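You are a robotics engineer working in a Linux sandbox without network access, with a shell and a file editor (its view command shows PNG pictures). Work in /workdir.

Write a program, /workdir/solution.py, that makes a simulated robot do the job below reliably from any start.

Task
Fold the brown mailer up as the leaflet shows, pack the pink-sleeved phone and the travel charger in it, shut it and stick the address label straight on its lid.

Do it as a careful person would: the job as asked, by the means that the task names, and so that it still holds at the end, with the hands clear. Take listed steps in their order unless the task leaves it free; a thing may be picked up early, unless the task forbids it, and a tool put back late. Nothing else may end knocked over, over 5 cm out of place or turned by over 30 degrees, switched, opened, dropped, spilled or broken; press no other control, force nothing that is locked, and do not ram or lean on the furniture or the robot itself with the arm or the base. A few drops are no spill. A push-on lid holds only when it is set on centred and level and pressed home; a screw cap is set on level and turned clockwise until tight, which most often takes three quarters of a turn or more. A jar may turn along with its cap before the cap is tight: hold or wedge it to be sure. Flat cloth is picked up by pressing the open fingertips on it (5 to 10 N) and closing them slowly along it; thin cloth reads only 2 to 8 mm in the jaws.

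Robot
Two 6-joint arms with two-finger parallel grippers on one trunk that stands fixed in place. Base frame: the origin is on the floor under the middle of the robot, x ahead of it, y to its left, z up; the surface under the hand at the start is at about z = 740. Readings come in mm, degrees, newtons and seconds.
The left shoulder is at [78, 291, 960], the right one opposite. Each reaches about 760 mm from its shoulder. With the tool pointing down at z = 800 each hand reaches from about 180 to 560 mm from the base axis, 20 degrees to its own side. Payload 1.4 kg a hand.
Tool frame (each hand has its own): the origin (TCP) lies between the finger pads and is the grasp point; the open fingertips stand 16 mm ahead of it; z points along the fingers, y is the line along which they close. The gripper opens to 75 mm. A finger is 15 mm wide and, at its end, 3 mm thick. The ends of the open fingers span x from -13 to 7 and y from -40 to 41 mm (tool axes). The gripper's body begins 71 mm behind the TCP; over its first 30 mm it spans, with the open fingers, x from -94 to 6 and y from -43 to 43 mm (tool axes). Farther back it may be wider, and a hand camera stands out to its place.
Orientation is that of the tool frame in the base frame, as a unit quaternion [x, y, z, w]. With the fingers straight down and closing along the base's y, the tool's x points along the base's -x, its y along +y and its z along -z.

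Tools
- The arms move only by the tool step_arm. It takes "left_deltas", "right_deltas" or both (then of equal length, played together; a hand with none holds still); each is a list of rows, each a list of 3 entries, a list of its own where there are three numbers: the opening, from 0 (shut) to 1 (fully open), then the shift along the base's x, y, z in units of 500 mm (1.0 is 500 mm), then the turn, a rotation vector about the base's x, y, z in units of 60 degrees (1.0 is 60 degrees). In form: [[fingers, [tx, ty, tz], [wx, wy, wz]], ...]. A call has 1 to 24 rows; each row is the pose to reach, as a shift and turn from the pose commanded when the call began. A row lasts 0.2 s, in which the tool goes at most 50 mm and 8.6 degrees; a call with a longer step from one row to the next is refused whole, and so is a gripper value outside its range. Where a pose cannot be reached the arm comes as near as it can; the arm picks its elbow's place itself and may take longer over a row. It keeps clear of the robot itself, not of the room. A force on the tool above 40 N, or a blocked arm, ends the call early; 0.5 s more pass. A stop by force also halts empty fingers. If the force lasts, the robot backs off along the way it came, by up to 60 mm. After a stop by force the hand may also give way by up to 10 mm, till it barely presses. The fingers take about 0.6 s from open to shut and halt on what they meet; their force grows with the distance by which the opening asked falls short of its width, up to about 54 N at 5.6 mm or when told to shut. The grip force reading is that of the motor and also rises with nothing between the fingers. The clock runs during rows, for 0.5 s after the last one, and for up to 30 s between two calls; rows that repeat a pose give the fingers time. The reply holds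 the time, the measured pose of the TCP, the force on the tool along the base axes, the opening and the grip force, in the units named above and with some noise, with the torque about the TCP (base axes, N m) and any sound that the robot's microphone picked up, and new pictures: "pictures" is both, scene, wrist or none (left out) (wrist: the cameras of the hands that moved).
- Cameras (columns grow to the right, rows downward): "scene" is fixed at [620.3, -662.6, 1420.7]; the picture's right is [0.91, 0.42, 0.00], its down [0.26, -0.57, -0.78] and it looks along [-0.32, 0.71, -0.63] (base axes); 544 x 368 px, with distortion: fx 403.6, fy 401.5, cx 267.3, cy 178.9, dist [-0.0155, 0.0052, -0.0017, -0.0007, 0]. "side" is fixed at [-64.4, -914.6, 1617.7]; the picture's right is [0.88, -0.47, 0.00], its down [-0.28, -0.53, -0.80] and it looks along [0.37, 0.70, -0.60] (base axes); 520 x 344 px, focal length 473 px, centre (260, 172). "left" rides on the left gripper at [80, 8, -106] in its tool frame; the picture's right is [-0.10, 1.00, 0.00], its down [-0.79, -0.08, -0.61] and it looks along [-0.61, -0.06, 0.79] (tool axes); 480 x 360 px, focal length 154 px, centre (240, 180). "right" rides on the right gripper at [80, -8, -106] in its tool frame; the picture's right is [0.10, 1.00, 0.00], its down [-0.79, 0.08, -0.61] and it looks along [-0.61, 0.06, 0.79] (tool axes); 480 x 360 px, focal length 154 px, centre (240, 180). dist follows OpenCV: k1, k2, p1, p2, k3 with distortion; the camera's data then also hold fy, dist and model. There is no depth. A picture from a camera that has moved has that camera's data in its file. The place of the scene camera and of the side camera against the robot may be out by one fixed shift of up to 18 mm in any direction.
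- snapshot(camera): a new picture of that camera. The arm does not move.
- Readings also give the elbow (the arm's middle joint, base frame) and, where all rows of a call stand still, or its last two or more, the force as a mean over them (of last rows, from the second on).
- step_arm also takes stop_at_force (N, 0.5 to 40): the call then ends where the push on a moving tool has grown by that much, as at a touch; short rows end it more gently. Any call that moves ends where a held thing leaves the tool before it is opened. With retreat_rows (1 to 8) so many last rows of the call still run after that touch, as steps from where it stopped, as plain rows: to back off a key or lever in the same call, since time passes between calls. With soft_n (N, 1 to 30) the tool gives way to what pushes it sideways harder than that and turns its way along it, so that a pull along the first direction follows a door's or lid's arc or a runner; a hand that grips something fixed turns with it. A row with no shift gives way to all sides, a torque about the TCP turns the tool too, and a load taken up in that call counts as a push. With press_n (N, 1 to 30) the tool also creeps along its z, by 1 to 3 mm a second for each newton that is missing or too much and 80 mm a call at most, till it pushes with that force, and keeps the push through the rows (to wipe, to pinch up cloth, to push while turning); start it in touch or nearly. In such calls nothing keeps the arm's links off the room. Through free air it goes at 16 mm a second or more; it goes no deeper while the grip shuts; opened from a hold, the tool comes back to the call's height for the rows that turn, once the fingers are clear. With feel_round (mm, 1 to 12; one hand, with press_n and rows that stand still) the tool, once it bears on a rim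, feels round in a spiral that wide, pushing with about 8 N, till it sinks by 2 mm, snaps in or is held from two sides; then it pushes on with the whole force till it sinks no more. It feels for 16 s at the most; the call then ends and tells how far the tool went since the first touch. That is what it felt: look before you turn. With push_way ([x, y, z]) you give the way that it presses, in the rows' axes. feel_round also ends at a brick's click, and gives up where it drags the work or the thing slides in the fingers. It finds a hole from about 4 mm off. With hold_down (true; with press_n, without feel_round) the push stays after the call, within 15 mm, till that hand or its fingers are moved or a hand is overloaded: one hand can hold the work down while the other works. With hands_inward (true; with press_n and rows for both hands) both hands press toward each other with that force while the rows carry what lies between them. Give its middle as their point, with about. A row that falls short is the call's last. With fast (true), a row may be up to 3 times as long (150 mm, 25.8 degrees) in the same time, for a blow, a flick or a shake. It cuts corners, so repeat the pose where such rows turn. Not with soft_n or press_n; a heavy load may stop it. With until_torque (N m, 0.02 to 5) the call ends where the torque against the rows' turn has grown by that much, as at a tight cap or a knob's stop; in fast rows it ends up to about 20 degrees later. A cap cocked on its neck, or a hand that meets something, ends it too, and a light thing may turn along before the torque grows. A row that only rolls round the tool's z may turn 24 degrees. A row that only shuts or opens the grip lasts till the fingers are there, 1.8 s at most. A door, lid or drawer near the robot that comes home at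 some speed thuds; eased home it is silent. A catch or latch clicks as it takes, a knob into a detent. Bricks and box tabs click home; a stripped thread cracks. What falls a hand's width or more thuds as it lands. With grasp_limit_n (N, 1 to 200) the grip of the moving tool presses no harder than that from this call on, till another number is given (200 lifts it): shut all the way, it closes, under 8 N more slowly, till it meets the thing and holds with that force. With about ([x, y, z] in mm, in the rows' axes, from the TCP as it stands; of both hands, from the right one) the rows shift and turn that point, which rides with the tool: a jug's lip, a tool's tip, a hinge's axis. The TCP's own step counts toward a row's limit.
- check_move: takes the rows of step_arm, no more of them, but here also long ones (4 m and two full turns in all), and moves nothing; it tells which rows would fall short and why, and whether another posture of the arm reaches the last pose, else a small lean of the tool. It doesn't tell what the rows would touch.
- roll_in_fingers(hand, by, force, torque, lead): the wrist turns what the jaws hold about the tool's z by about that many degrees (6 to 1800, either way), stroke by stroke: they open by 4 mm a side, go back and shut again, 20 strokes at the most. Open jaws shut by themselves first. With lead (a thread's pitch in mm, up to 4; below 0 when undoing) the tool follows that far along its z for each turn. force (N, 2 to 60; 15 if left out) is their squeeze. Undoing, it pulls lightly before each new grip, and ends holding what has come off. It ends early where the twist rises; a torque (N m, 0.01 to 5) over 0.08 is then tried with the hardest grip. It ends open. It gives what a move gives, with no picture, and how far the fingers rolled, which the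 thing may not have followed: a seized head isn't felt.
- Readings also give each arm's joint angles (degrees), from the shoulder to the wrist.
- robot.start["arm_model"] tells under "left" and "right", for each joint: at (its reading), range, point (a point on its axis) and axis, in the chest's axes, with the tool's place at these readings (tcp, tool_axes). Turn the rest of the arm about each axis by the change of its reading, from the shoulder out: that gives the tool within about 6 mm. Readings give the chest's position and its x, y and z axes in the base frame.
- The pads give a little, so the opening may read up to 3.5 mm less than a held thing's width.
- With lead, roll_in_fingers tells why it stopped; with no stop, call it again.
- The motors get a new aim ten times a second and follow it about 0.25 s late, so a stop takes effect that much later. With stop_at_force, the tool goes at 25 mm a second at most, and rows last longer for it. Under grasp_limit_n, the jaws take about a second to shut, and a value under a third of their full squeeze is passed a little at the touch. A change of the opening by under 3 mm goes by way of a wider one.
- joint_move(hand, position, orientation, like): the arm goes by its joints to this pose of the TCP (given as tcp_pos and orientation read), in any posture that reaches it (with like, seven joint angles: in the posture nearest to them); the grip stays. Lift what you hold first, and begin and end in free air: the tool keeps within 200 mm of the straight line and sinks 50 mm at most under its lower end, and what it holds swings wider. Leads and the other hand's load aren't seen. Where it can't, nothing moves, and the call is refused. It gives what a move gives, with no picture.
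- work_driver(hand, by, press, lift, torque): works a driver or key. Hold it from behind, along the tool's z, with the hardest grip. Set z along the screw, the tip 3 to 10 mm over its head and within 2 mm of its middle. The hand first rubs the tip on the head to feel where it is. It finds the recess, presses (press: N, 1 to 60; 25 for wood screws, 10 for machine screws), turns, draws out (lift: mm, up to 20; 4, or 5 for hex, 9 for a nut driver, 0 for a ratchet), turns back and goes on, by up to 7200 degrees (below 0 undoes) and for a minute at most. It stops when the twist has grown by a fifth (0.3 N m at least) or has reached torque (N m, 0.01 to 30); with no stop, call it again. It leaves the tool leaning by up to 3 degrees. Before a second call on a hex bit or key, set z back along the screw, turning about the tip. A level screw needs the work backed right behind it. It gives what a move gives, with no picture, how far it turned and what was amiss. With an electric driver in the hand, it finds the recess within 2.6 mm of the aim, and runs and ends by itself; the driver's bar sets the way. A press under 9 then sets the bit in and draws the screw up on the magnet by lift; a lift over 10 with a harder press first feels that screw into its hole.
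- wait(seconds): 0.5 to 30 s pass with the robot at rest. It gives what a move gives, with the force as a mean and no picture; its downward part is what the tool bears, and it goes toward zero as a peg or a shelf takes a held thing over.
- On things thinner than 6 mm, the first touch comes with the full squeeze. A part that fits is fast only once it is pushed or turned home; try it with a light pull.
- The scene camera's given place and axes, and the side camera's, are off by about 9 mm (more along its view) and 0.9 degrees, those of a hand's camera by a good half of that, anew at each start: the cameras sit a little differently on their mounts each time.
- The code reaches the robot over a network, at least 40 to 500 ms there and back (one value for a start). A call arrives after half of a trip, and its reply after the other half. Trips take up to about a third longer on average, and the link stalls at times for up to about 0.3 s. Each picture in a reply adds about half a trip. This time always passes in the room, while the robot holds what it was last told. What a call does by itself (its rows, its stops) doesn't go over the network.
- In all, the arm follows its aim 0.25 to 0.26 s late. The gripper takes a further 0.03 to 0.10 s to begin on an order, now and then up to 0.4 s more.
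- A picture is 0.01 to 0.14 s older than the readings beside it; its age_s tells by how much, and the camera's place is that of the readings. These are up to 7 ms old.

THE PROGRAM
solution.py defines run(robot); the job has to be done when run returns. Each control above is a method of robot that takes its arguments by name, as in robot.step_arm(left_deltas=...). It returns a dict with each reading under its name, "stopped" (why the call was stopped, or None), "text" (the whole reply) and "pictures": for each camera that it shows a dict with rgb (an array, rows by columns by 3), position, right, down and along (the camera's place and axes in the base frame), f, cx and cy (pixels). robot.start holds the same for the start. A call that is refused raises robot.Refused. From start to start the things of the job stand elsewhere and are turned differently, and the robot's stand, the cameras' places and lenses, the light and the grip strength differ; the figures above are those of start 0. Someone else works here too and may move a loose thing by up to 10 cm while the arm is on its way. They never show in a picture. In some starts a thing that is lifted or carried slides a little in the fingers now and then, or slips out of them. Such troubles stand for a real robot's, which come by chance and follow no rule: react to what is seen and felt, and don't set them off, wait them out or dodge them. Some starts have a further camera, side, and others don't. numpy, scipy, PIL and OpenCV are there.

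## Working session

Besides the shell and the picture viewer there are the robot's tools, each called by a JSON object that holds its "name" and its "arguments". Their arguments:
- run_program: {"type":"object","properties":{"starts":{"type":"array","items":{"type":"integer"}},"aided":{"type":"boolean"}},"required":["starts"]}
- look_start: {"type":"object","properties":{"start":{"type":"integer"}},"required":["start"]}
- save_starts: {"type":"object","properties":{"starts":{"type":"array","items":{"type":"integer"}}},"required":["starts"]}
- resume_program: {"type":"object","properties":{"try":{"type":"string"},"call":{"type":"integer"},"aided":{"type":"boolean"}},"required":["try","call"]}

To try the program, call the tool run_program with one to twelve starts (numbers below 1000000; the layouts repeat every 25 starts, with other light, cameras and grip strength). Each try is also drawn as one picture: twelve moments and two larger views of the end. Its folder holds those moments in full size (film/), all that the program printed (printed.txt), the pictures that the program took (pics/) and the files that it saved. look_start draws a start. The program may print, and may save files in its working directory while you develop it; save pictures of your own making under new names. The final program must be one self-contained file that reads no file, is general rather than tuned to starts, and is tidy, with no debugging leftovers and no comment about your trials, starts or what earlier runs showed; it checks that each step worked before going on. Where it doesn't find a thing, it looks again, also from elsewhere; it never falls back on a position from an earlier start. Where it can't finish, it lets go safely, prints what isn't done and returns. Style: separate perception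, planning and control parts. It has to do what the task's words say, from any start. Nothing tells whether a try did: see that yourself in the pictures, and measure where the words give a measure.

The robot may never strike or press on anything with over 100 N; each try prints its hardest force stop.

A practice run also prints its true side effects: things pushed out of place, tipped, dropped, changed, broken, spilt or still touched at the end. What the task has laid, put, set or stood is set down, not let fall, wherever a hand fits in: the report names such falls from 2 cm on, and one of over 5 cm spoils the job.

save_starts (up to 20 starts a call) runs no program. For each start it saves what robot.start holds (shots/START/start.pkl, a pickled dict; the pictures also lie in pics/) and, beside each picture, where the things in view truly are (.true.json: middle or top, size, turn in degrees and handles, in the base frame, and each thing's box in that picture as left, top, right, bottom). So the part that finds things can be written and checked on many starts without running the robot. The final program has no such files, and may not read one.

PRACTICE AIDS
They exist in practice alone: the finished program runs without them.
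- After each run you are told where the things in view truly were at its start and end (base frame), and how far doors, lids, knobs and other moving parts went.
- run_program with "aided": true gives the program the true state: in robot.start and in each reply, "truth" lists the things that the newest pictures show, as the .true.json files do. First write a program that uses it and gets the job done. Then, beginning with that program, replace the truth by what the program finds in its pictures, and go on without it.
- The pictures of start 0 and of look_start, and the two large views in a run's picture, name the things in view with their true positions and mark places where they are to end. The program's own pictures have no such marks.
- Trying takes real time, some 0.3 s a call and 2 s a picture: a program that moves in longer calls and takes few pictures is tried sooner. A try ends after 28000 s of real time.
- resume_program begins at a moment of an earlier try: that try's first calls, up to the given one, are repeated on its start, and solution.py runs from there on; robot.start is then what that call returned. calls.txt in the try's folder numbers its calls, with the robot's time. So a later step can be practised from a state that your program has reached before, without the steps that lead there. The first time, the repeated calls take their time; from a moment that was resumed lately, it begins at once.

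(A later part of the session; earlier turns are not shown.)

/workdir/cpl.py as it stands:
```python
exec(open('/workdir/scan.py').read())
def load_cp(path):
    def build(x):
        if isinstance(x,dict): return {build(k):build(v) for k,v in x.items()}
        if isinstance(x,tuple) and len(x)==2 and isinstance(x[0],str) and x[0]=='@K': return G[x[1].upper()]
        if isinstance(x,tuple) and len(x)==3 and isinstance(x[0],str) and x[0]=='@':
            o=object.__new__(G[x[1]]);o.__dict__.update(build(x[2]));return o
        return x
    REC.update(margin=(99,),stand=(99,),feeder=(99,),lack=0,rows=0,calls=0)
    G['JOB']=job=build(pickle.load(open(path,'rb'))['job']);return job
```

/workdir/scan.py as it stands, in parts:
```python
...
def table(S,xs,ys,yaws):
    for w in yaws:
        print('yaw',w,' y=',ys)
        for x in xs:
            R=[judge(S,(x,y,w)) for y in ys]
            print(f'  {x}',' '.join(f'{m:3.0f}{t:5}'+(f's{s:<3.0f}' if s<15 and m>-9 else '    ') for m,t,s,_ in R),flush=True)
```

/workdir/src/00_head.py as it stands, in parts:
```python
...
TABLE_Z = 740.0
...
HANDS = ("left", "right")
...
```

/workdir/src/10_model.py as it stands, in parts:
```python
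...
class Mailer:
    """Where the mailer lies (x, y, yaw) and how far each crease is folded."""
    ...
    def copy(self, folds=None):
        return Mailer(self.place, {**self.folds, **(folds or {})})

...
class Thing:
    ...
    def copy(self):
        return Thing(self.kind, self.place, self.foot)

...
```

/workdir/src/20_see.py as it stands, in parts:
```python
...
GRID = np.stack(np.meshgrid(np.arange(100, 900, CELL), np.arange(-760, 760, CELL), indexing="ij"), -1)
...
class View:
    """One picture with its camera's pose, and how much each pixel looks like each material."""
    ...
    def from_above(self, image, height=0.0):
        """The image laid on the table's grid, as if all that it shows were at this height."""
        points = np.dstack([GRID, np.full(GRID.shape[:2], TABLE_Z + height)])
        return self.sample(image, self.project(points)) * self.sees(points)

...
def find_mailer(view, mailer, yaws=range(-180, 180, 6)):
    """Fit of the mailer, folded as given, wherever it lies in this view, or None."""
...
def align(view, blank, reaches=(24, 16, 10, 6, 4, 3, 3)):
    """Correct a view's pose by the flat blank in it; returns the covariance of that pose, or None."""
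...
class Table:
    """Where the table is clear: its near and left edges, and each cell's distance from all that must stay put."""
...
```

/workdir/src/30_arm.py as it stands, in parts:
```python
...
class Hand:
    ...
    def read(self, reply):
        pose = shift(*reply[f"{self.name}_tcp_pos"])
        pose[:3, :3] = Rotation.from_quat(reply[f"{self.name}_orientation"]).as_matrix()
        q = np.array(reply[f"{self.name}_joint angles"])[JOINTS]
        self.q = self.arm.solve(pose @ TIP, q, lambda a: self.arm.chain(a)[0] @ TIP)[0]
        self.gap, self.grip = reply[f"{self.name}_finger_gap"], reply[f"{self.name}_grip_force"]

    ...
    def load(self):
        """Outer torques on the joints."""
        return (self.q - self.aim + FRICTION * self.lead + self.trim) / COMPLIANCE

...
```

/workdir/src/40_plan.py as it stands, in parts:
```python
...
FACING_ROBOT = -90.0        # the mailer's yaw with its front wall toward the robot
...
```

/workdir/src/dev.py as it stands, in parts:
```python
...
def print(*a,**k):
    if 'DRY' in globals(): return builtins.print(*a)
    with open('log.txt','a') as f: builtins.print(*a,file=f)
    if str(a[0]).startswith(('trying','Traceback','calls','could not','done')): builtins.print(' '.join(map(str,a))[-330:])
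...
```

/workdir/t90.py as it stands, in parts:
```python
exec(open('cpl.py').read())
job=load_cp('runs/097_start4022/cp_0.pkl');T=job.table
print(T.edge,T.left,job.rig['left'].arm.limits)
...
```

```bash
cd /workdir && sed -n 1,130p src/20_see.py; cat src/50_bench.py; cat src/x45.py; ls runs/097_start4022 runs/097_start4022/pics
```

```text
# ============================================================================ perception

MAT_TINT = np.array([-0.52, -0.16])     # log(R/G), log(B/G) once grey is neutral
CARD_TINT = np.array([0.17, -0.26])
PINK_TINT = np.array([0.36, 0.05])
SEEN_FINGERTIPS = np.array([[6.9, -39.2, 16.0], [6.9, 39.2, 16.0]])    # open gripper, tool frame
CELL = 4.0                              # the table is mapped on a grid of this pitch
GRID = np.stack(np.meshgrid(np.arange(100, 900, CELL), np.arange(-760, 760, CELL), indexing="ij"), -1)


def ramp(values, zero, one):
    return np.clip((values - zero) / (one - zero), 0, 1).astype(np.float32)


class View:
    """One picture with its camera's pose, and how much each pixel looks like each material."""

    def __init__(self, name, picture):
        self.name = name
        self.rgb = np.ascontiguousarray(picture["rgb"])
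        self.height, self.width = self.rgb.shape[:2]
        self.focal = np.array([picture["f"], picture.get("fy", picture["f"])], float)
        self.centre = np.array([picture["cx"], picture["cy"]], float) - 0.5
        self.dist = np.array(picture.get("dist", np.zeros(5)), float)
        self.pose = shift(*picture["position"])
        axes = np.column_stack([picture["right"], picture["down"], picture["along"]])
        self.pose[:3, :3] = Rotation.from_matrix(axes).as_matrix()
        self.pivot = self.pose[:3, 3].copy()
        self.slack = np.array([12.0] * 3 + [0.9] * 3)
        self._classify()

    def _classify(self):
        smooth = cv2.GaussianBlur(self.rgb.astype(np.float32), (0, 0), 0.7) + 2
        tint = np.log(smooth[..., [0, 2]] / smooth[..., 1:2])
        green = (tint[..., 0] < -0.4) & (np.abs(tint[..., 1] + 0.15) < 0.2) & (smooth[..., 1] > 45)
        seen = green.sum() > 1500
        self.tint = tint - (np.median(tint[green], axis=0) - MAT_TINT if seen else (-0.05, 0.0))
        self.light = smooth[..., 1] / (np.percentile(smooth[..., 1][green], 70) if seen else 125.0)
        self.red = self.rgb[..., 0].astype(np.float32)
        self.card = ramp(np.linalg.norm(self.tint - CARD_TINT, axis=-1), 0.24, 0.12)
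        self.pink = ramp(np.linalg.norm((self.tint - PINK_TINT) * (0.8, 1.2), axis=-1), 0.22, 0.11)
        self.pale = ramp(self.tint[..., 0], -0.15, -0.03) * ramp(self.tint[..., 1], -0.15, -0.07) * ramp(self.light, 0.45, 0.65)
        self.mat = ramp(self.tint[..., 0], -0.17, -0.33) * ramp(self.tint[..., 1], 0.1, 0.0)
        grey = ramp(np.linalg.norm(self.tint, axis=-1), 0.2, 0.1)
        self.white = grey * ramp(self.light, 0.6, 0.9)
        self.dark = ramp(self.light, 0.95, 0.75) * ramp(self.tint[..., 1], -0.06, 0.02) * ramp(self.tint[..., 0], 0.2, 0.1)
        self.backdrop = np.maximum(self.mat, self.white)

    def pixels(self, local):
        xy = local[..., :2] / np.maximum(local[..., 2:], 1e-3)
        if self.dist.any():
            k1, k2, p1, p2, k3 = self.dist
            x, y = np.moveaxis(np.clip(xy, -1.5, 1.5), -1, 0)
            r2 = x * x + y * y
            gain = 1 + r2 * (k1 + r2 * (k2 + r2 * k3))
            xy = np.stack([x * gain + 2 * p1 * x * y + p2 * (r2 + 2 * x * x),
                           y * gain + p1 * (r2 + 2 * y * y) + 2 * p2 * x * y], -1)
        return xy * self.focal + self.centre

    def project(self, points, pose=None):
        return self.pixels(apply(inv(self.pose if pose is None else pose), points))

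    def sees(self, points, margin=2):
        local = apply(inv(self.pose), points)
        px = self.pixels(local)
        return (local[..., 2] > 10) & (px >= margin).all(-1) & (px < np.array([self.width, self.height]) - margin - 1).all(-1)

    def sample(self, image, pixels):
        pixels = np.clip(pixels, -1e4, 1e4).astype(np.float32)
        grid = pixels if pixels.ndim == 3 else pixels[None]
        values = cv2.remap(image.astype(np.float32), grid[..., 0], grid[..., 1], cv2.INTER_LINEAR)
        return values if pixels.ndim == 3 else values[0]

    def from_above(self, image, height=0.0):
        """The image laid on the table's grid, as if all that it shows were at this height."""
        points = np.dstack([GRID, np.full(GRID.shape[:2], TABLE_Z + height)])
        return self.sample(image, self.project(points)) * self.sees(points)

    def fill(self, mask, polygon, value=1):
        """Paint a polygon given in space, cut off at the camera."""
        local = apply(inv(self.pose), polygon)
        kept = []
        for a, b in zip(local, np.roll(local, -1, axis=0)):
            if a[2] > 8:
                kept.append(a)
            if (a[2] > 8) != (b[2] > 8):
                kept.append(a + (b - a) * (8 - a[2]) / (b[2] - a[2]))
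        if len(kept) > 2:
            cv2.fillPoly(mask, [np.round(self.pixels(np.array(kept)) * 16).astype(np.int32)], value, shift=4)

    def cover(self, mailer):
        """Mask of the pixels where the model puts card."""
        mask = np.zeros((self.height, self.width), np.uint8)
        for name, frame in mailer.frames().items():
            self.fill(mask, apply(frame, PANELS[name].outline))
            for hole in PANELS[name].holes:
                self.fill(mask, apply(frame, hole), 0)
        return mask


class Contour:
    """Points of a model's silhouette in one view, matched to the picture's edges."""

    def __init__(self, view, model, reach):
        self.view, self.parts, pixels, normals = view, [], [], []
        frames = model.frames()
        for name, local, outward, along in self.rim(model):
            points = apply(frames[name], local)
            px = view.project(points)
            normal = unit(view.project(points + along) - px)[:, ::-1] * (1, -1)
            normal *= np.sign(np.sum(normal * (view.project(points + outward) - px), -1, keepdims=True))
            keep = view.sees(points) & self.exposed(px, normal)
            self.parts.append((name, local[keep]))
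            pixels.append(px[keep])
            normals.append(normal[keep])
        self.normals = np.vstack(normals)
        self.edges, self.found = self._search(np.vstack(pixels), reach)

    def exposed(self, pixels, normals):
        return True

    def _search(self, pixels, reach):
        view, count = self.view, len(pixels)
        if count == 0:
            return pixels, np.zeros(0, bool)
        steps = np.arange(-reach - 4, reach + 5)
        line = pixels[:, None] + steps[None, :, None] * self.normals[:, None]
        inside, outside = view.sample(self.inside, line), view.sample(self.outside, line)
        score = (inside[:, 1:-7] + inside[:, 2:-6]) / 2 * np.maximum(outside[:, 6:-2], outside[:, 8:])
        steps = steps[4:-4]


# ============================================================================ the bench

class Bench:
    """What is known about the things, how to find them, and how to get a hand about among them."""

    def __init__(self, robot):
        self.rig = Rig(robot)
        self.mailer = Mailer((400, 0, FACING_ROBOT))
        self.things = {}
        self.barred = []        # fingertip poses below which the left hand turned out not to reach
        self.slips = 0          # how often in a row a finger has come off a flap's edge
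        self.locked = set()     # sides whose walls are pressed home
        self.label_turns = None     # those of the hand that last pinched the label
        self.table = self.feeder = self.scene_pose = None

    def at(self, side, *where, gap=None, step=FAST, push=(0, 0, 0), **turns):
        """A stop for the hand on this side, given in the mailer's frame (see stance)."""
        pose = self.mailer.pose
        force = pose[:3, :3] @ (side * push[0], push[1], push[2])
        return Stop(pose @ stance(side, *where, **turns), gap, step, force)

    def furniture(self):
        """The robot's stand and the room's wall along the table's left edge."""
        return [ROBOT_STAND] + ([block(shift(500, self.table.left + 205, 0), 2000, 400, 2000)] if self.table else [])

    def router(self, side, gap, load):
        hand, other = self.rig[SIDE_HAND[side]], self.rig[SIDE_HAND[-side]]
        slabs = [Slab(frame, PANELS[name].outline, CARD) for name, frame in self.mailer.frames().items()] + self.furniture()
        if self.feeder is not None:
            slabs.append(block(self.feeder @ shift(0, -12, 0), FEEDER_SIZE[0], FEEDER_SIZE[1] + 24, FEEDER_SIZE[2]))
        return Router(hand, other, slabs, max(hand.gap, gap or 0), rz(FACING_ROBOT)[:3, :3] * (side, 1, 1), load)

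    def travel(self, side, stop, *then, load=None):
        """Bring a hand to a stop through free air, round whatever is in the way, and on through further stops."""
        if self.rig[SIDE_HAND[side]].astray:
            self.rig.anchor(SIDE_HAND[side])
        router = self.router(side, stop.gap, load)
        way = [stop._replace(pose=pose) for pose in router.route(stop.pose)]
        if router.lack > 3: print('   tight route', side, round(router.lack)) #dev
        self.rig.move({SIDE_HAND[side]: way + list(then)}, carrying=load is not None)

    def leeway(self, side, poses):
        """Degrees that the joints have to spare in these fingertip poses; less if furniture is near."""
        hand = self.rig[SIDE_HAND[side]]
        q, least = hand.plan, np.inf
        for pose in poses:
            q, miss = hand.arm.reach(pose, q)
            if miss > 1:
                return -np.inf
            centres, radii = balls(hand.arm, q, OPEN)
            room = min(np.min(slab.distance(centres) - radii) for slab in self.furniture())
            least = min(least, np.abs(q - hand.arm.limits).min(), room + 8)
        return least

    def park(self, *sides, y=None):
        """Bring hands to where they see the mailer and are out of its way, as it lies or once it lies at y."""
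        y = np.clip(self.mailer.place[1] if y is None else y, -60, 170)
        for side in sides:
            pose = on_table(400, y, FACING_ROBOT) @ stance(side, 210, -40, 150, 10, 5, 10)
            hand = self.rig[SIDE_HAND[side]]
            if hand.astray or np.abs(difference(pose, hand.goal)).max() > 20:
                self.travel(side, Stop(pose))

    def back_off(self):
        """After trouble: let go of the card and draw both hands back, up and apart.

        Fingers that press on the base go straight up, so as not to bend the walls round them.
        """
        def let_go(side, here):
            return [here] + [here._replace(gap=None if inside[side] else max(self.rig[SIDE_HAND[side]].gap, 26))] * 2

        def withdraw(side, here):
            return raised(here, 70) if inside[side] else backed(here, 30)

        def part(side, here):
            return here._replace(pose=shift(0, -25 * side, 50) @ here.pose)

        def on_base(hand):
            return hand.gap < 1.2 and np.all(np.abs(apply(inv(self.mailer.pose), hand.place)) < (85, 45, 20))

        inside = {side: on_base(self.rig[name]) for side, name in SIDE_HAND.items()}
        for stage in (let_go, withdraw, part):
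            for side, name in SIDE_HAND.items():
                with suppress(Trouble):
                    self.rig.move({name: stage(side, Stop(self.rig[name].pose, None, BRISK))})
        for name in HANDS:
            self.rig.anchor(name)

    def lookouts(self, side):
        """Views of one hand's half of the table from one place after another."""
        for x, out, pitch in LOOKOUTS:
            self.travel(side, Stop(on_table(x, 0, FACING_ROBOT) @ stance(side, out, 0, 240, 0, pitch), OPEN))
            yield self.rig.look(SIDE_HAND[side])

    def search(self, kind, views=()):
        """Find the phone, the charger or the label in these views, or else from the lookouts."""
        side = 1 if kind is LABEL else -1
        for view in chain(views, self.lookouts(side), self.lookouts(-side)):
            fit = find_thing(view, kind)
            if fit:
                self.things[kind] = fit.model
                print('   found', kind.name, fit.model.place, fit.inliers, round(fit.score, 2)) #dev
                return fit.model
        raise Trouble(f"the {kind.name} is nowhere to be seen")

    def search_mailer(self):
        """Find the mailer wherever it lies: with the fixed camera, or else from the lookouts."""
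        scene = self.rig.look("scene")
        if self.scene_pose is not None:
            scene.pose, scene.slack = self.scene_pose, scene.slack / 10
        for view in chain([scene], self.lookouts(-1), self.lookouts(1)):
            fit = find_mailer(view, self.mailer)
            if fit:
                self.mailer = fit.model
                print('   found mailer', view.name, fit.model.place, fit.inliers) #dev
                return
        raise Trouble("the mailer is nowhere to be seen")

    def inspect(self, *choices):
        """Look at the mailer from both sides: where it lies, and which of each list of folds it shows."""
        for _ in range(3):
            self.park(-1, 1)
            views = [self.rig.look(name) for name in HANDS]
            fit = read_mailer(views, self.mailer, choices)
            tell_fit(self, fit) #dev
            if fit.inliers > 90 and fit.share > 0.7:
                self.mailer = fit.model
                return views
            self.search_mailer()
        raise Trouble("the mailer does not look as it should")

    def confirm_mailer(self, name):
        """Make sure with one hand's camera that the mailer still lies where it was seen."""
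        fit = Fit([self.rig.look(name)], self.mailer, (12, 12, 5))
        print('   confirm', fit.model.place - self.mailer.place, fit.inliers, round(fit.share, 2)) #dev
        if fit.inliers < 40 or np.abs(fit.model.place - self.mailer.place).max() > 9:
            raise Trouble("the mailer is no longer where it was")

    def note_feeder(self, label):
        self.feeder = on_table(*label.place) @ shift(0, FEEDER_BEHIND, 0)

    def survey(self):
        """Find the things, learn each arm's errors from its views of the flat blank, and map the table."""
        x, out, pitch = LOOKOUTS[0]
        self.rig.move({name: Stop(on_table(x, 0, FACING_ROBOT) @ stance(side, out, 0, 240, 0, pitch), OPEN)
                       for side, name in SIDE_HAND.items()})
        for _ in range(3):
            self.search_mailer()
            views = self.calibrate(1) + self.calibrate(-1)
            self.centre_on_arms(views)
            high = [next(self.lookouts(side)) for side in SIDE_HAND]
            fits = [Fit([view], self.mailer, (10, 10, 3)) for view in high]
            print('   check', [(f.model.place - self.mailer.place, f.inliers) for f in fits]) #dev
            if all(fit.inliers > 80 and np.abs(fit.model.place - self.mailer.place).max() < 5 for fit in fits):
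                break
        else:
            raise Trouble("the arms' views of the blank do not agree")
        self.note_feeder(self.search(LABEL, high[1:]))
        goods = [self.search(kind, high[:1]) for kind in (PHONE, CHARGER)]
        scene = self.rig.look("scene")
        if align(scene, self.mailer) is not None:
            self.scene_pose = scene.pose
            views.append(scene)
        self.table = Table(views + high, self.mailer, goods)

    def calibrate(self, side):
        """Learn one arm's errors from its views of the flat blank; returns those views."""
        hand, sightings = self.rig[SIDE_HAND[side]], []

        def sight(view):
            covariance = align(view, self.mailer) if view.name == hand.name else None
            if covariance is not None:
                sightings.append((view.q, view.read, view, covariance))
            return view

        overviews = map(sight, self.lookouts(side))
        if self.feeder is None:
            self.note_feeder(self.search(LABEL, overviews))
        else:
            next(overviews)
        middle = on_table(400, np.clip(work_line(self.feeder), -40, 50), FACING_ROBOT)
        for where in CALIBRATION_STANCES:
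            self.travel(side, Stop(middle @ stance(side, *where), OPEN))
            sight(self.rig.look(hand.name))
        views = [view for _, _, view, _ in sightings]
        if len(views) >= 5:
            hand.arm.calibrate(sightings, find_fingertips(views))
            hand.goal = hand.arm.tip(hand.plan)
            print('   misses', hand.arm.misses, hand.arm.errors) #dev
        self.travel(side, Stop(on_table(340, 0, FACING_ROBOT) @ stance(side, 210, 0, 240, 0, 14)))
        return views

    def centre_on_arms(self, views):
        """Shift all that is known so that the arms, not the fixed camera, stand where they are said to."""
        offset = np.mean([hand.arm.errors[6:8] for hand in self.rig.hands.values()], axis=0)
        back = shift(*-offset, 0)
        self.mailer.place[:2] -= offset
        self.feeder = back @ self.feeder
        for hand in self.rig.hands.values():
            hand.arm.set_errors(hand.arm.errors - np.r_[np.zeros(6), offset, np.zeros(10)])
            hand.goal = back @ hand.goal
        for view in views:
            view.pose = back @ view.pose
def experiment(job,r):
    steps(job,0,0)
runs/097_start4022:
calls.txt
cp_0.pkl
film
film.png
log.pkl
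log.txt
pics
printed.txt
solution.py

runs/097_start4022/pics:
000_left.json
000_left.png
000_right.json
000_right.png
000_scene.json
000_scene.png
000_side.json
000_side.png
003_scene.json
003_scene.png
007_right.json
007_right.png
011_right.json
011_right.png
014_right.json
014_right.png
018_right.json
018_right.png
021_right.json
021_right.png
025_right.json
025_right.png
029_right.json
029_right.png
032_right.json
032_right.png
036_right.json
036_right.png
040_right.json
040_right.png
046_left.json
046_left.png
049_left.json
049_left.png
053_left.json
053_left.png
057_left.json
057_left.png
060_left.json
060_left.png
064_left.json
064_left.png
068_left.json
068_left.png
071_left.json
071_left.png
076_left.json
076_left.png
079_right.json
079_right.png
083_right.json
083_right.png
086_right.json
086_right.png
090_right.json
090_right.png
093_left.json
093_left.png
097_left.json
097_left.png
100_left.json
100_left.png
101_scene.json
101_scene.png
```

```bash
cd /workdir && cat src/00_head.py; grep -n "table\.\(left\|edge\|room\)\|\.mat\b" src/[0-9]*.py
```

```text
"""Fold a roll-end mailer, pack a phone and a charger in it, shut it and label it.

Parts: geometry, models of the things, perception, arm control, planning, the job's steps.
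Units are mm and degrees. Poses are 4x4 matrices. The mailer's own frame has its origin on the
table under the middle of the base, u toward its right side wall, v toward the lid, z up.
"""
import re
from collections import namedtuple
from contextlib import contextmanager, suppress
from itertools import chain

import cv2
import numpy as np
from scipy.optimize import least_squares
from scipy.spatial.transform import Rotation

# ============================================================================ geometry

TABLE_Z = 740.0
STAND_FRONT = 175.0         # the robot's own stand reaches this far ahead
HANDS = ("left", "right")
SIDE_HAND = {-1: "left", 1: "right"}


def sind(a):
    return np.sin(np.radians(a))


def cosd(a):
    return np.cos(np.radians(a))


def wrap(angle, period=360.0):
    return (angle + period / 2) % period - period / 2


def unit(v):
    v = np.asarray(v, float)
    return v / np.maximum(np.linalg.norm(v, axis=-1, keepdims=True), 1e-12)


def turn(vector):
    """Pose that turns by a rotation vector."""
    pose = np.eye(4)
    pose[:3, :3] = cv2.Rodrigues(np.radians(np.asarray(vector, float)))[0]
    return pose


def turn_of(pose):
    return np.degrees(cv2.Rodrigues(np.ascontiguousarray(pose[:3, :3]))[0][:, 0])


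def rx(a):
    return turn((a, 0, 0))


def ry(a):
    return turn((0, a, 0))


def rz(a):
    return turn((0, 0, a))


def shift(x, y, z):
    pose = np.eye(4)
    pose[:3, 3] = x, y, z
    return pose


def inv(pose):
    out = np.eye(4)
    out[:3, :3] = pose[:3, :3].T
    out[:3, 3] = -pose[:3, :3].T @ pose[:3, 3]
    return out


def apply(pose, points):
    return np.asarray(points, float) @ pose[:3, :3].T + pose[:3, 3]


def on_table(x, y, yaw):
    return shift(x, y, TABLE_Z) @ rz(yaw)


def rectangle(length, width, x=0.0, y=0.0):
    return np.array([(-1, -1, 0), (1, -1, 0), (1, 1, 0), (-1, 1, 0)]) * (length / 2, width / 2, 0) + (x, y, 0)


def nudge(error, about):
    """Pose change made of a shift error[:3] and a turn error[3:] about a point."""
    return shift(*(about + error[:3])) @ turn(error[3:]) @ shift(*-about)


src/20_see.py:43:        self.mat = ramp(self.tint[..., 0], -0.17, -0.33) * ramp(self.tint[..., 1], 0.1, 0.0)
src/20_see.py:47:        self.backdrop = np.maximum(self.mat, self.white)
src/20_see.py:173:        around = [1 - bright, view.card, view.mat] + [view.pink] * (thing.kind is CHARGER)
src/20_see.py:330:    place, _ = match([(view.from_above(view.card - view.mat), shadows, 5)], yaws)
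src/20_see.py:360:        layers = [(view.from_above(getattr(view, kind.colour) - view.mat, height), body, 4)]
src/20_see.py:396:        mat = np.max([view.from_above(view.mat) * near(view) for view in views], axis=0) > 0.6
src/40_plan.py:145:        self.danger = ramp(table.room, 30, 0) ** 2
src/40_plan.py:146:        ahead = GRID[..., 0] > max(table.edge + 15, 295 - stretch / 3)
src/40_plan.py:200:    x = next((x for x in (400, 392, 385) if table.room[paint(Mailer((x, line, -80)).outlines()) > 0].min() > 12), 378)
src/40_plan.py:202:    return {"front": (max(x, table.edge + 78), line, -80), "back": (min(x, 388), line, -100),
src/40_plan.py:217:    free = ((table.room > 16) & (GRID[..., 0] > table.edge + 12) & ~taken).astype(np.float32)
src/40_plan.py:219:    cost = (np.abs(span - 350) + 0.3 * np.abs(GRID[..., 1] - thing.place[1]) + 2 * np.maximum(90 - table.room, 0)
src/40_plan.py:220:            + 3 * np.maximum(GRID[..., 1] + 130 - table.left, 0))
src/50_bench.py:26:        return [ROBOT_STAND] + ([block(shift(500, self.table.left + 205, 0), 2000, 400, 2000)] if self.table else [])
```

```bash
cd /workdir && cat > t92.py <<'EOF'
# rebuild the survey's views offline and cache what Table needs
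exec(open('cpl.py').read())
import json,os
def view(p):
    j=json.load(open(p[:-3]+'json'));j['rgb']=cv2.imread(p)[...,::-1];v=View(p.split('_')[-1][:-4],j)
    v.path=p
    if v.name in HANDS: v.slack=np.array([25.]*3+[6.]*3)
    return v
def survey(d):
    ps=sorted(glob.glob(d+'/pics/*.png'),key=lambda p:int(os.path.basename(p).split('_')[0]));ps=[p for p in ps if not os.path.basename(p).startswith('000')]
    sc=[i for i,p in enumerate(ps) if p.endswith('scene.png')]
    ps=ps[:sc[1]+1]
    m=find_mailer(view(ps[0]),Mailer((400,0,FACING_ROBOT))).model
    out=[]
    for p in ps[1:]:
        v=view(p)
        if align(v,m) is not None: out.append((p,v.pose))
    return m.place,out
if __name__=='__main__':
    res={}
    for d in sys.argv[2:]:
        try: res[d]=survey(d);print(d,len(res[d][1]),flush=True)
        except Exception as e: print(d,'ERR',e)
    pickle.dump(res,open(sys.argv[1],'wb'))
EOF
grep -n "def align" -A22 src/20_see.py; grep -n "def look" -A22 src/30_arm.py; time python3 t92.py /tmp/a.pkl runs/097_start4022
```

```text
335:def align(view, blank, reaches=(24, 16, 10, 6, 4, 3, 3)):
336-    """Correct a view's pose by the flat blank in it; returns the covariance of that pose, or None."""
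337-    start = view.pose
338-    if view.name in HANDS:
339-        view.slack = np.array([10.0] * 3 + [4.0] * 3)
340-    for tilt in ((0, 0, 0), (5, 0, 0), (-5, 0, 0), (0, 5, 0), (0, -5, 0)):
341-        view.pose = start @ turn(tilt)
342-        fit = Fit([view], blank, (0, 0, 0), reaches=reaches)
343-        if fit.inliers > 70 and fit.share > 0.93 and fit.found > 0.45:
344-            return fit.covariance[3:, 3:]
345-    view.pose = start
346-    return None
347-
348-
349-def find_thing(view, kind, foot=None):
350-    """Fit of the phone, the charger or the label on its feeder wherever it lies in this view, or None."""
351-    height = (foot or kind.foot) + kind.size[2]
352-    body = [rectangle(*kind.size[:2])]
353-    if kind is LABEL:
354-        feeder = [rectangle(20, 100, side * 48, FEEDER_BEHIND) for side in (-1, 1)] + [rectangle(110, 50, 0, 72)]
355-        layers = [(view.from_above(view.white, height), body, 3), (view.from_above(view.dark, height), feeder, 0)]
356-    elif foot:
357-        inside, around = (view.pale, view.card) if kind is PHONE else (view.white, view.card + view.pink)
317:    def look(self, name):
318-        """A new picture of one camera."""
319-        self.rest()
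320-        picture = self.robot.snapshot(camera=name)["pictures"][name]
321-        view = View(name, picture)
322-        if name in HANDS:
323-            hand = self[name]
324-            view.read, view.q = view.pose, hand.q
325-            view.pose = hand.arm.camera(hand.q, view.read)
326-            view.pivot, view.slack = hand.place, np.array([1.2] * 3 + [0.3] * 3)
327-        return view
runs/097_start4022 26
real	0m3.072s
user	0m2.971s
sys	0m0.136s
```

```bash
cd /workdir && (python3 t92.py /tmp/a.pkl runs/097_start* runs/094_start* runs/092_start* > /tmp/a.log &  python3 t92.py /tmp/b.pkl runs/095_start* runs/096_start* > /tmp/b.log; wait); cat /tmp/a.log /tmp/b.log | awk '{printf "%s ", $0} END {print ""}'
cat > t93.py <<'EOF'
__name__='x'
exec(open('t92.py').read())
R={}
for f in glob.glob('/tmp/[a-z].pkl'): R.update(pickle.load(open(f,'rb')))
def views_of(d):
    vs=[]
    for p,pose in R[d][1]:
        v=view(p);v.pose=pose;vs.append(v)
    return vs
if sys.argv[1]=='all':
    for d in sorted(R,key=lambda d:int(d.split('start')[1])%25):
        T=Table(views_of(d),Mailer(R[d][0]),[])
        print(int(d.split('start')[1])%25,d[5:],T.edge,T.left,int((T.room>0).sum()))
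elif sys.argv[1]!='lib':
    ims=[]
    for d in sys.argv[1:]:
        vs=views_of(d)
        near=lambda view: np.linalg.norm(GRID - view.pose[:2, 3], axis=-1) < 1.8 * (view.pose[2, 3] - TABLE_Z)
        L=np.array([v.from_above(v.mat)*near(v) for v in vs]);mat=L.max(0);k=L.argmax(0)
        C=np.array([np.dstack([v.from_above(v.rgb[...,c]) for c in (2,1,0)]) for v in vs])
        col=np.take_along_axis(C,k[None,...,None],0)[0]
        T=Table(vs,Mailer(R[d][0]),[]);print(T.edge,T.left)
        ims.append(np.hstack([np.dstack([(mat>.6)*255]*3)[::-1,::-1],col[::-1,::-1],np.dstack([np.minimum(T.room*4,255)]*3)[::-1,::-1]]).astype(np.uint8))
    cv2.imwrite('v/t93.png',cv2.resize(np.vstack(ims),None,fx=1.4,fy=1.4,interpolation=0))
EOF
python3 t93.py all; python3 t93.py runs/097_start4022 runs/096_start4022
```

```text
runs/097_start4022 26 runs/094_start125 20 runs/094_start127 18 runs/094_start129 19 runs/094_start131 18 runs/094_start132 23 runs/094_start134 18 runs/094_start137 19 runs/094_start139 20 runs/094_start141 18 runs/094_start144 18 runs/094_start146 17 runs/094_start148 21 runs/092_start100 ERR list index out of range runs/092_start119 ERR list index out of range runs/092_start16 ERR list index out of range runs/092_start37 ERR list index out of range runs/095_start126 23 runs/095_start128 18 runs/095_start130 16 runs/095_start133 19 runs/095_start135 16 runs/095_start136 19 runs/095_start138 19 runs/095_start140 18 runs/095_start142 18 runs/095_start143 19 runs/095_start145 19 runs/095_start147 24 runs/096_start10004 19 runs/096_start1007 24 runs/096_start11024 18 runs/096_start149 19 runs/096_start2012 14 runs/096_start3019 19 runs/096_start4022 26 runs/096_start5000 21 runs/096_start6011 19 runs/096_start7005 19 runs/096_start8016 19 runs/096_start9020 18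 
0 094_start125 188.0 628.0 39637
0 096_start5000 188.0 616.0 39322
1 095_start126 216.0 474.0 43296
2 094_start127 216.0 628.0 42338
3 095_start128 280.0 636.0 45881
4 094_start129 316.0 548.0 45944
4 096_start10004 340.0 540.0 51249
5 095_start130 320.0 680.0 51052
5 096_start7005 312.0 696.0 50247
6 094_start131 252.0 524.0 45151
7 094_start132 176.0 504.0 39221
7 096_start1007 184.0 486.0 39359
8 095_start133 332.0 576.0 50695
9 094_start134 244.0 616.0 41987
10 095_start135 224.0 536.0 42705
11 095_start136 332.0 676.0 49417
11 096_start6011 336.0 688.0 49095
12 094_start137 261.2 488.0 46253
12 096_start2012 248.0 476.0 43484
13 095_start138 232.0 616.0 42224
14 094_start139 220.0 540.0 41638
15 095_start140 300.0 616.0 47374
16 094_start141 288.0 592.0 45611
16 096_start8016 280.0 588.0 45559
17 095_start142 276.0 640.0 46505
18 095_start143 228.0 472.0 45392
19 094_start144 192.0 576.0 40045
19 096_start3019 180.0 430.0 36068
20 095_start145 360.0 524.0 50352
20 096_start9020 344.0 566.0 48543
21 094_start146 236.0 476.0 41239
22 097_start4022 188.0 576.0 42126
22 095_start147 168.0 580.0 40576
22 096_start4022 188.0 576.0 42060
23 094_start148 188.0 676.0 40720
24 096_start11024 244.0 536.0 43445
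24 096_start149 240.0 516.0 43787
188.0 576.0
188.0 576.0
```

View /workdir/v/t93.png

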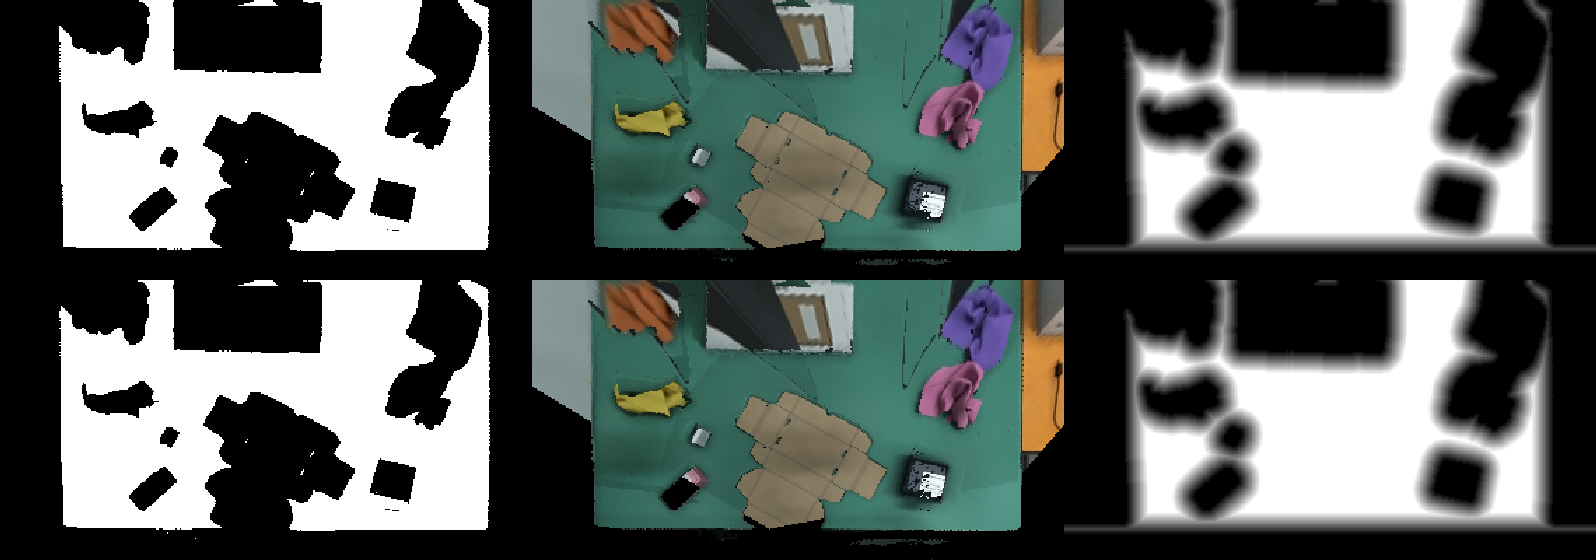

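```bash
cd /workdir && cat runs/097_start4022/printed.txt | cut -c1-260; grep -n "LOOKOUTS\b.*=\|CALIBRATION_STANCES.*=" -A2 src/*.py | head; cat > t94.py <<'EOF'
import sys;sys.argv=['','lib']
exec(open('t93.py').read())
d='runs/097_start4022'
job=load_cp(d+'/cp_0.pkl');print(job.scene_pose, job.table.edge, job.table.left)
near=lambda view: np.linalg.norm(GRID - view.pose[:2, 3], axis=-1) < 1.8 * (view.pose[2, 3] - TABLE_Z)
ims=[np.dstack([np.minimum(job.table.room*8,255)]*3)[::-1,::-1].astype(np.uint8)]
for v in views_of(d):
    n=os.path.basename(v.path)
    if n[:3] in('046','076','079','093','101'):
        im=np.dstack([v.from_above(v.rgb[...,c])*(0.4+0.6*near(v)) for c in (2,1,0)]);im[...,2]+=100*(v.from_above(v.mat)<.6)*(im.sum(-1)>0)
        im=im.clip(0,255)[::-1,::-1].astype(np.uint8).copy();cv2.putText(im,n,(2,14),0,.5,(0,255,255),1);ims.append(im)
cv2.imwrite('v/t94.png',cv2.resize(np.vstack([np.hstack(ims[:3]),np.hstack(ims[3:6])]),None,fx=1.4,fy=1.4,interpolation=0))
EOF
python3 t94.py
```

```text
calls 86 real 183
src/40_plan.py:36:LOOKOUTS = [(340, 210, 14), (420, 320, 14), (300, 340, 0), (470, 170, 20)]      # x, distance to the side, pitch
src/40_plan.py:37:CALIBRATION_STANCES = [        # u, v, z, heading, pitch, roll
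src/40_plan.py-38-    (170, 20, 90, 10, -5, 45), (90, 70, 60, -10, -10, 40), (30, -10, 80, 0, 20, 5), (70, -60, 60, 55, 15, 10),
src/40_plan.py-39-    (120, -20, 70, 85, -15, -10), (100, -90, 70, 35, 20, 35), (130, -40, 120, -15, 10, 0),
[[   1.    0.   -1.  841.]
 [   1.   -0.    1. -616.]
 [  -0.   -1.   -1. 1384.]
 [   0.    0.    0.    1.]] 176.0 340.0
```

View /workdir/v/t94.png

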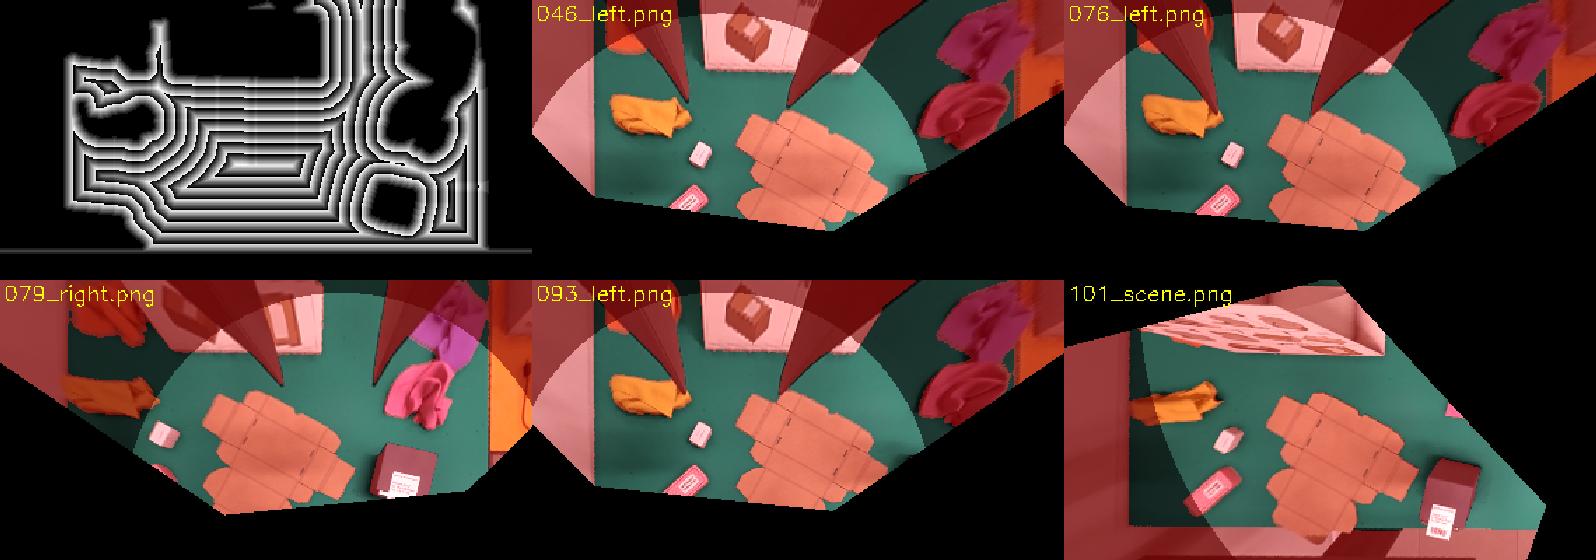

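```bash
cd /workdir; cat > t95.py <<'EOF'
import sys;sys.argv=['','lib']
exec(open('t93.py').read())
near=lambda view: np.linalg.norm(GRID - view.pose[:2, 3], axis=-1) < 1.8 * (view.pose[2, 3] - TABLE_Z)
def live(d):
    vs=views_of(d)
    ps=sorted(glob.glob(d+'/pics/*.png'),key=lambda p:int(os.path.basename(p).split('_')[0]));ps=[p for p in ps if not os.path.basename(p).startswith('000')]
    first_left=next(i for i,p in enumerate(ps) if p.endswith('left.png'))
    k=next(i for i,p in enumerate(ps) if i>first_left and p.endswith('right.png'))
    return [v for v in vs if v.path in ps[:k+1] or v.name=='scene']
if __name__=='x':
  for d in sorted(R,key=lambda d:int(d.split('start')[1])%25):
    vs=live(d);T=Table(vs,Mailer(R[d][0]),[])
    mat=np.max([v.from_above(v.mat)*near(v) for v in vs],0)>.6
    prof=GRID[0,::-1,1][mat[:,::-1].argmax(1)];X=GRID[:,0,0]
    b=(X>T.edge+30)&(X<600)
    print(int(d.split('start')[1])%25,d[5:].ljust(15),T.edge,T.left,'| p70 %.0f p80 %.0f p90 %.0f |'%tuple(np.percentile(prof[b],[70,80,90])),prof[b][::10])
EOF
python3 t95.py
```

```text
0 094_start125    188.0 590.0 | p70 624 p80 624 p90 624 | [416. 484. 624. 624. 624. 624. 624. 624. 624. 624.]
0 096_start5000   188.0 494.0 | p70 612 p80 612 p90 612 | [496. 492. 568. 612. 612. 612. 612. 612. 612. 612.]
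1 095_start126    216.0 474.0 | p70 476 p80 480 p90 480 | [464. 472. 480. 480. 476. 472. 472. 472. 472.]
2 094_start127    216.0 628.0 | p70 628 p80 628 p90 628 | [624. 628. 628. 628. 628. 628. 628. 628. 628.]
3 095_start128    280.0 636.0 | p70 636 p80 636 p90 636 | [636. 636. 636. 636. 636. 636. 636. 636.]
4 094_start129    316.0 548.0 | p70 548 p80 548 p90 548 | [548. 548. 548. 548. 548. 548. 544.]
4 096_start10004  340.0 540.0 | p70 540 p80 540 p90 540 | [540. 540. 540. 540. 540. 540.]
5 095_start130    320.0 680.0 | p70 680 p80 680 p90 680 | [680. 680. 680. 680. 680. 676. 676.]
5 096_start7005   312.0 696.0 | p70 696 p80 696 p90 696 | [700. 696. 696. 696. 696. 696. 696.]
6 094_start131    252.0 524.0 | p70 528 p80 528 p90 528 | [528. 524. 524. 524. 528. 524. 524. 528.]
7 094_start132    176.0 504.0 | p70 628 p80 632 p90 632 | [396. 476. 584. 632. 632. 632. 628. 628. 628. 628.]
7 096_start1007   184.0 486.0 | p70 596 p80 596 p90 596 | [320. 460. 592. 596. 596. 596. 592. 592. 592. 592.]
8 095_start133    332.0 576.0 | p70 576 p80 576 p90 576 | [576. 576. 576. 576. 576. 576.]
9 094_start134    244.0 616.0 | p70 616 p80 620 p90 620 | [616. 616. 620. 620. 620. 616. 616. 616. 616.]
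10 095_start135    224.0 536.0 | p70 536 p80 536 p90 536 | [536. 536. 536. 536. 536. 536. 536. 536. 532.]
11 095_start136    332.0 676.0 | p70 676 p80 676 p90 676 | [672. 676. 676. 676. 676. 676.]
11 096_start6011   336.0 688.0 | p70 688 p80 688 p90 688 | [680. 688. 688. 688. 688. 688.]
12 094_start137    261.2 488.0 | p70 488 p80 488 p90 490 | [448. 488. 488. 492. 492. 488. 488. 488.]
12 096_start2012   248.0 476.0 | p70 476 p80 476 p90 476 | [448. 476. 476. 476. 476. 476. 472. 472.]
13 095_start138    232.0 616.0 | p70 616 p80 616 p90 616 | [612. 612. 616. 616. 616. 616. 612. 612. 612.]
14 094_start139    220.0 540.0 | p70 544 p80 544 p90 546 | [540. 540. 544. 544. 544. 544. 544. 544. 548.]
15 095_start140    300.0 616.0 | p70 612 p80 616 p90 616 | [616. 612. 616. 612. 612. 612. 612.]
16 094_start141    288.0 592.0 | p70 592 p80 592 p90 596 | [600. 592. 592. 592. 592. 592. 592.]
16 096_start8016   280.0 588.0 | p70 584 p80 588 p90 588 | [588. 588. 584. 584. 584. 584. 584. 584.]
17 095_start142    276.0 640.0 | p70 640 p80 640 p90 640 | [636. 640. 640. 640. 640. 640. 640. 640.]
18 095_start143    228.0 472.0 | p70 472 p80 472 p90 472 | [468. 468. 472. 472. 472. 472. 472. 472. 472.]
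19 094_start144    192.0 576.0 | p70 576 p80 576 p90 576 | [576. 576. 576. 576. 576. 576. 576. 576. 576. 576.]
19 096_start3019   180.0 430.0 | p70 588 p80 588 p90 588 | [288. 396. 584. 588. 588. 588. 588. 588. 584. 588.]
20 095_start145    360.0 524.0 | p70 524 p80 528 p90 528 | [528. 524. 524. 524. 524. 524.]
20 096_start9020   344.0 566.0 | p70 564 p80 568 p90 568 | [568. 568. 564. 564. 564. 564.]
21 094_start146    236.0 476.0 | p70 472 p80 476 p90 476 | [380. 472. 476. 472. 472. 472. 472. 472. 472.]
22 097_start4022   188.0 342.0 | p70 576 p80 576 p90 580 | [356. 320. 488. 576. 576. 576. 576. 576. 580. 580.]
22 095_start147    168.0 374.0 | p70 580 p80 580 p90 580 | [256. 320. 524. 580. 580. 580. 580. 580. 580. 584.]
22 096_start4022   188.0 342.0 | p70 580 p80 580 p90 580 | [356. 320. 472. 580. 580. 580. 576. 580. 580. 580.]
23 094_start148    188.0 676.0 | p70 672 p80 676 p90 676 | [676. 676. 680. 648. 656. 672. 672. 672. 672. 672.]
24 096_start11024  244.0 536.0 | p70 536 p80 536 p90 536 | [488. 536. 536. 536. 536. 536. 532. 532. 532.]
24 096_start149    240.0 516.0 | p70 516 p80 516 p90 516 | [436. 516. 516. 516. 516. 516. 516. 516. 512.]
```

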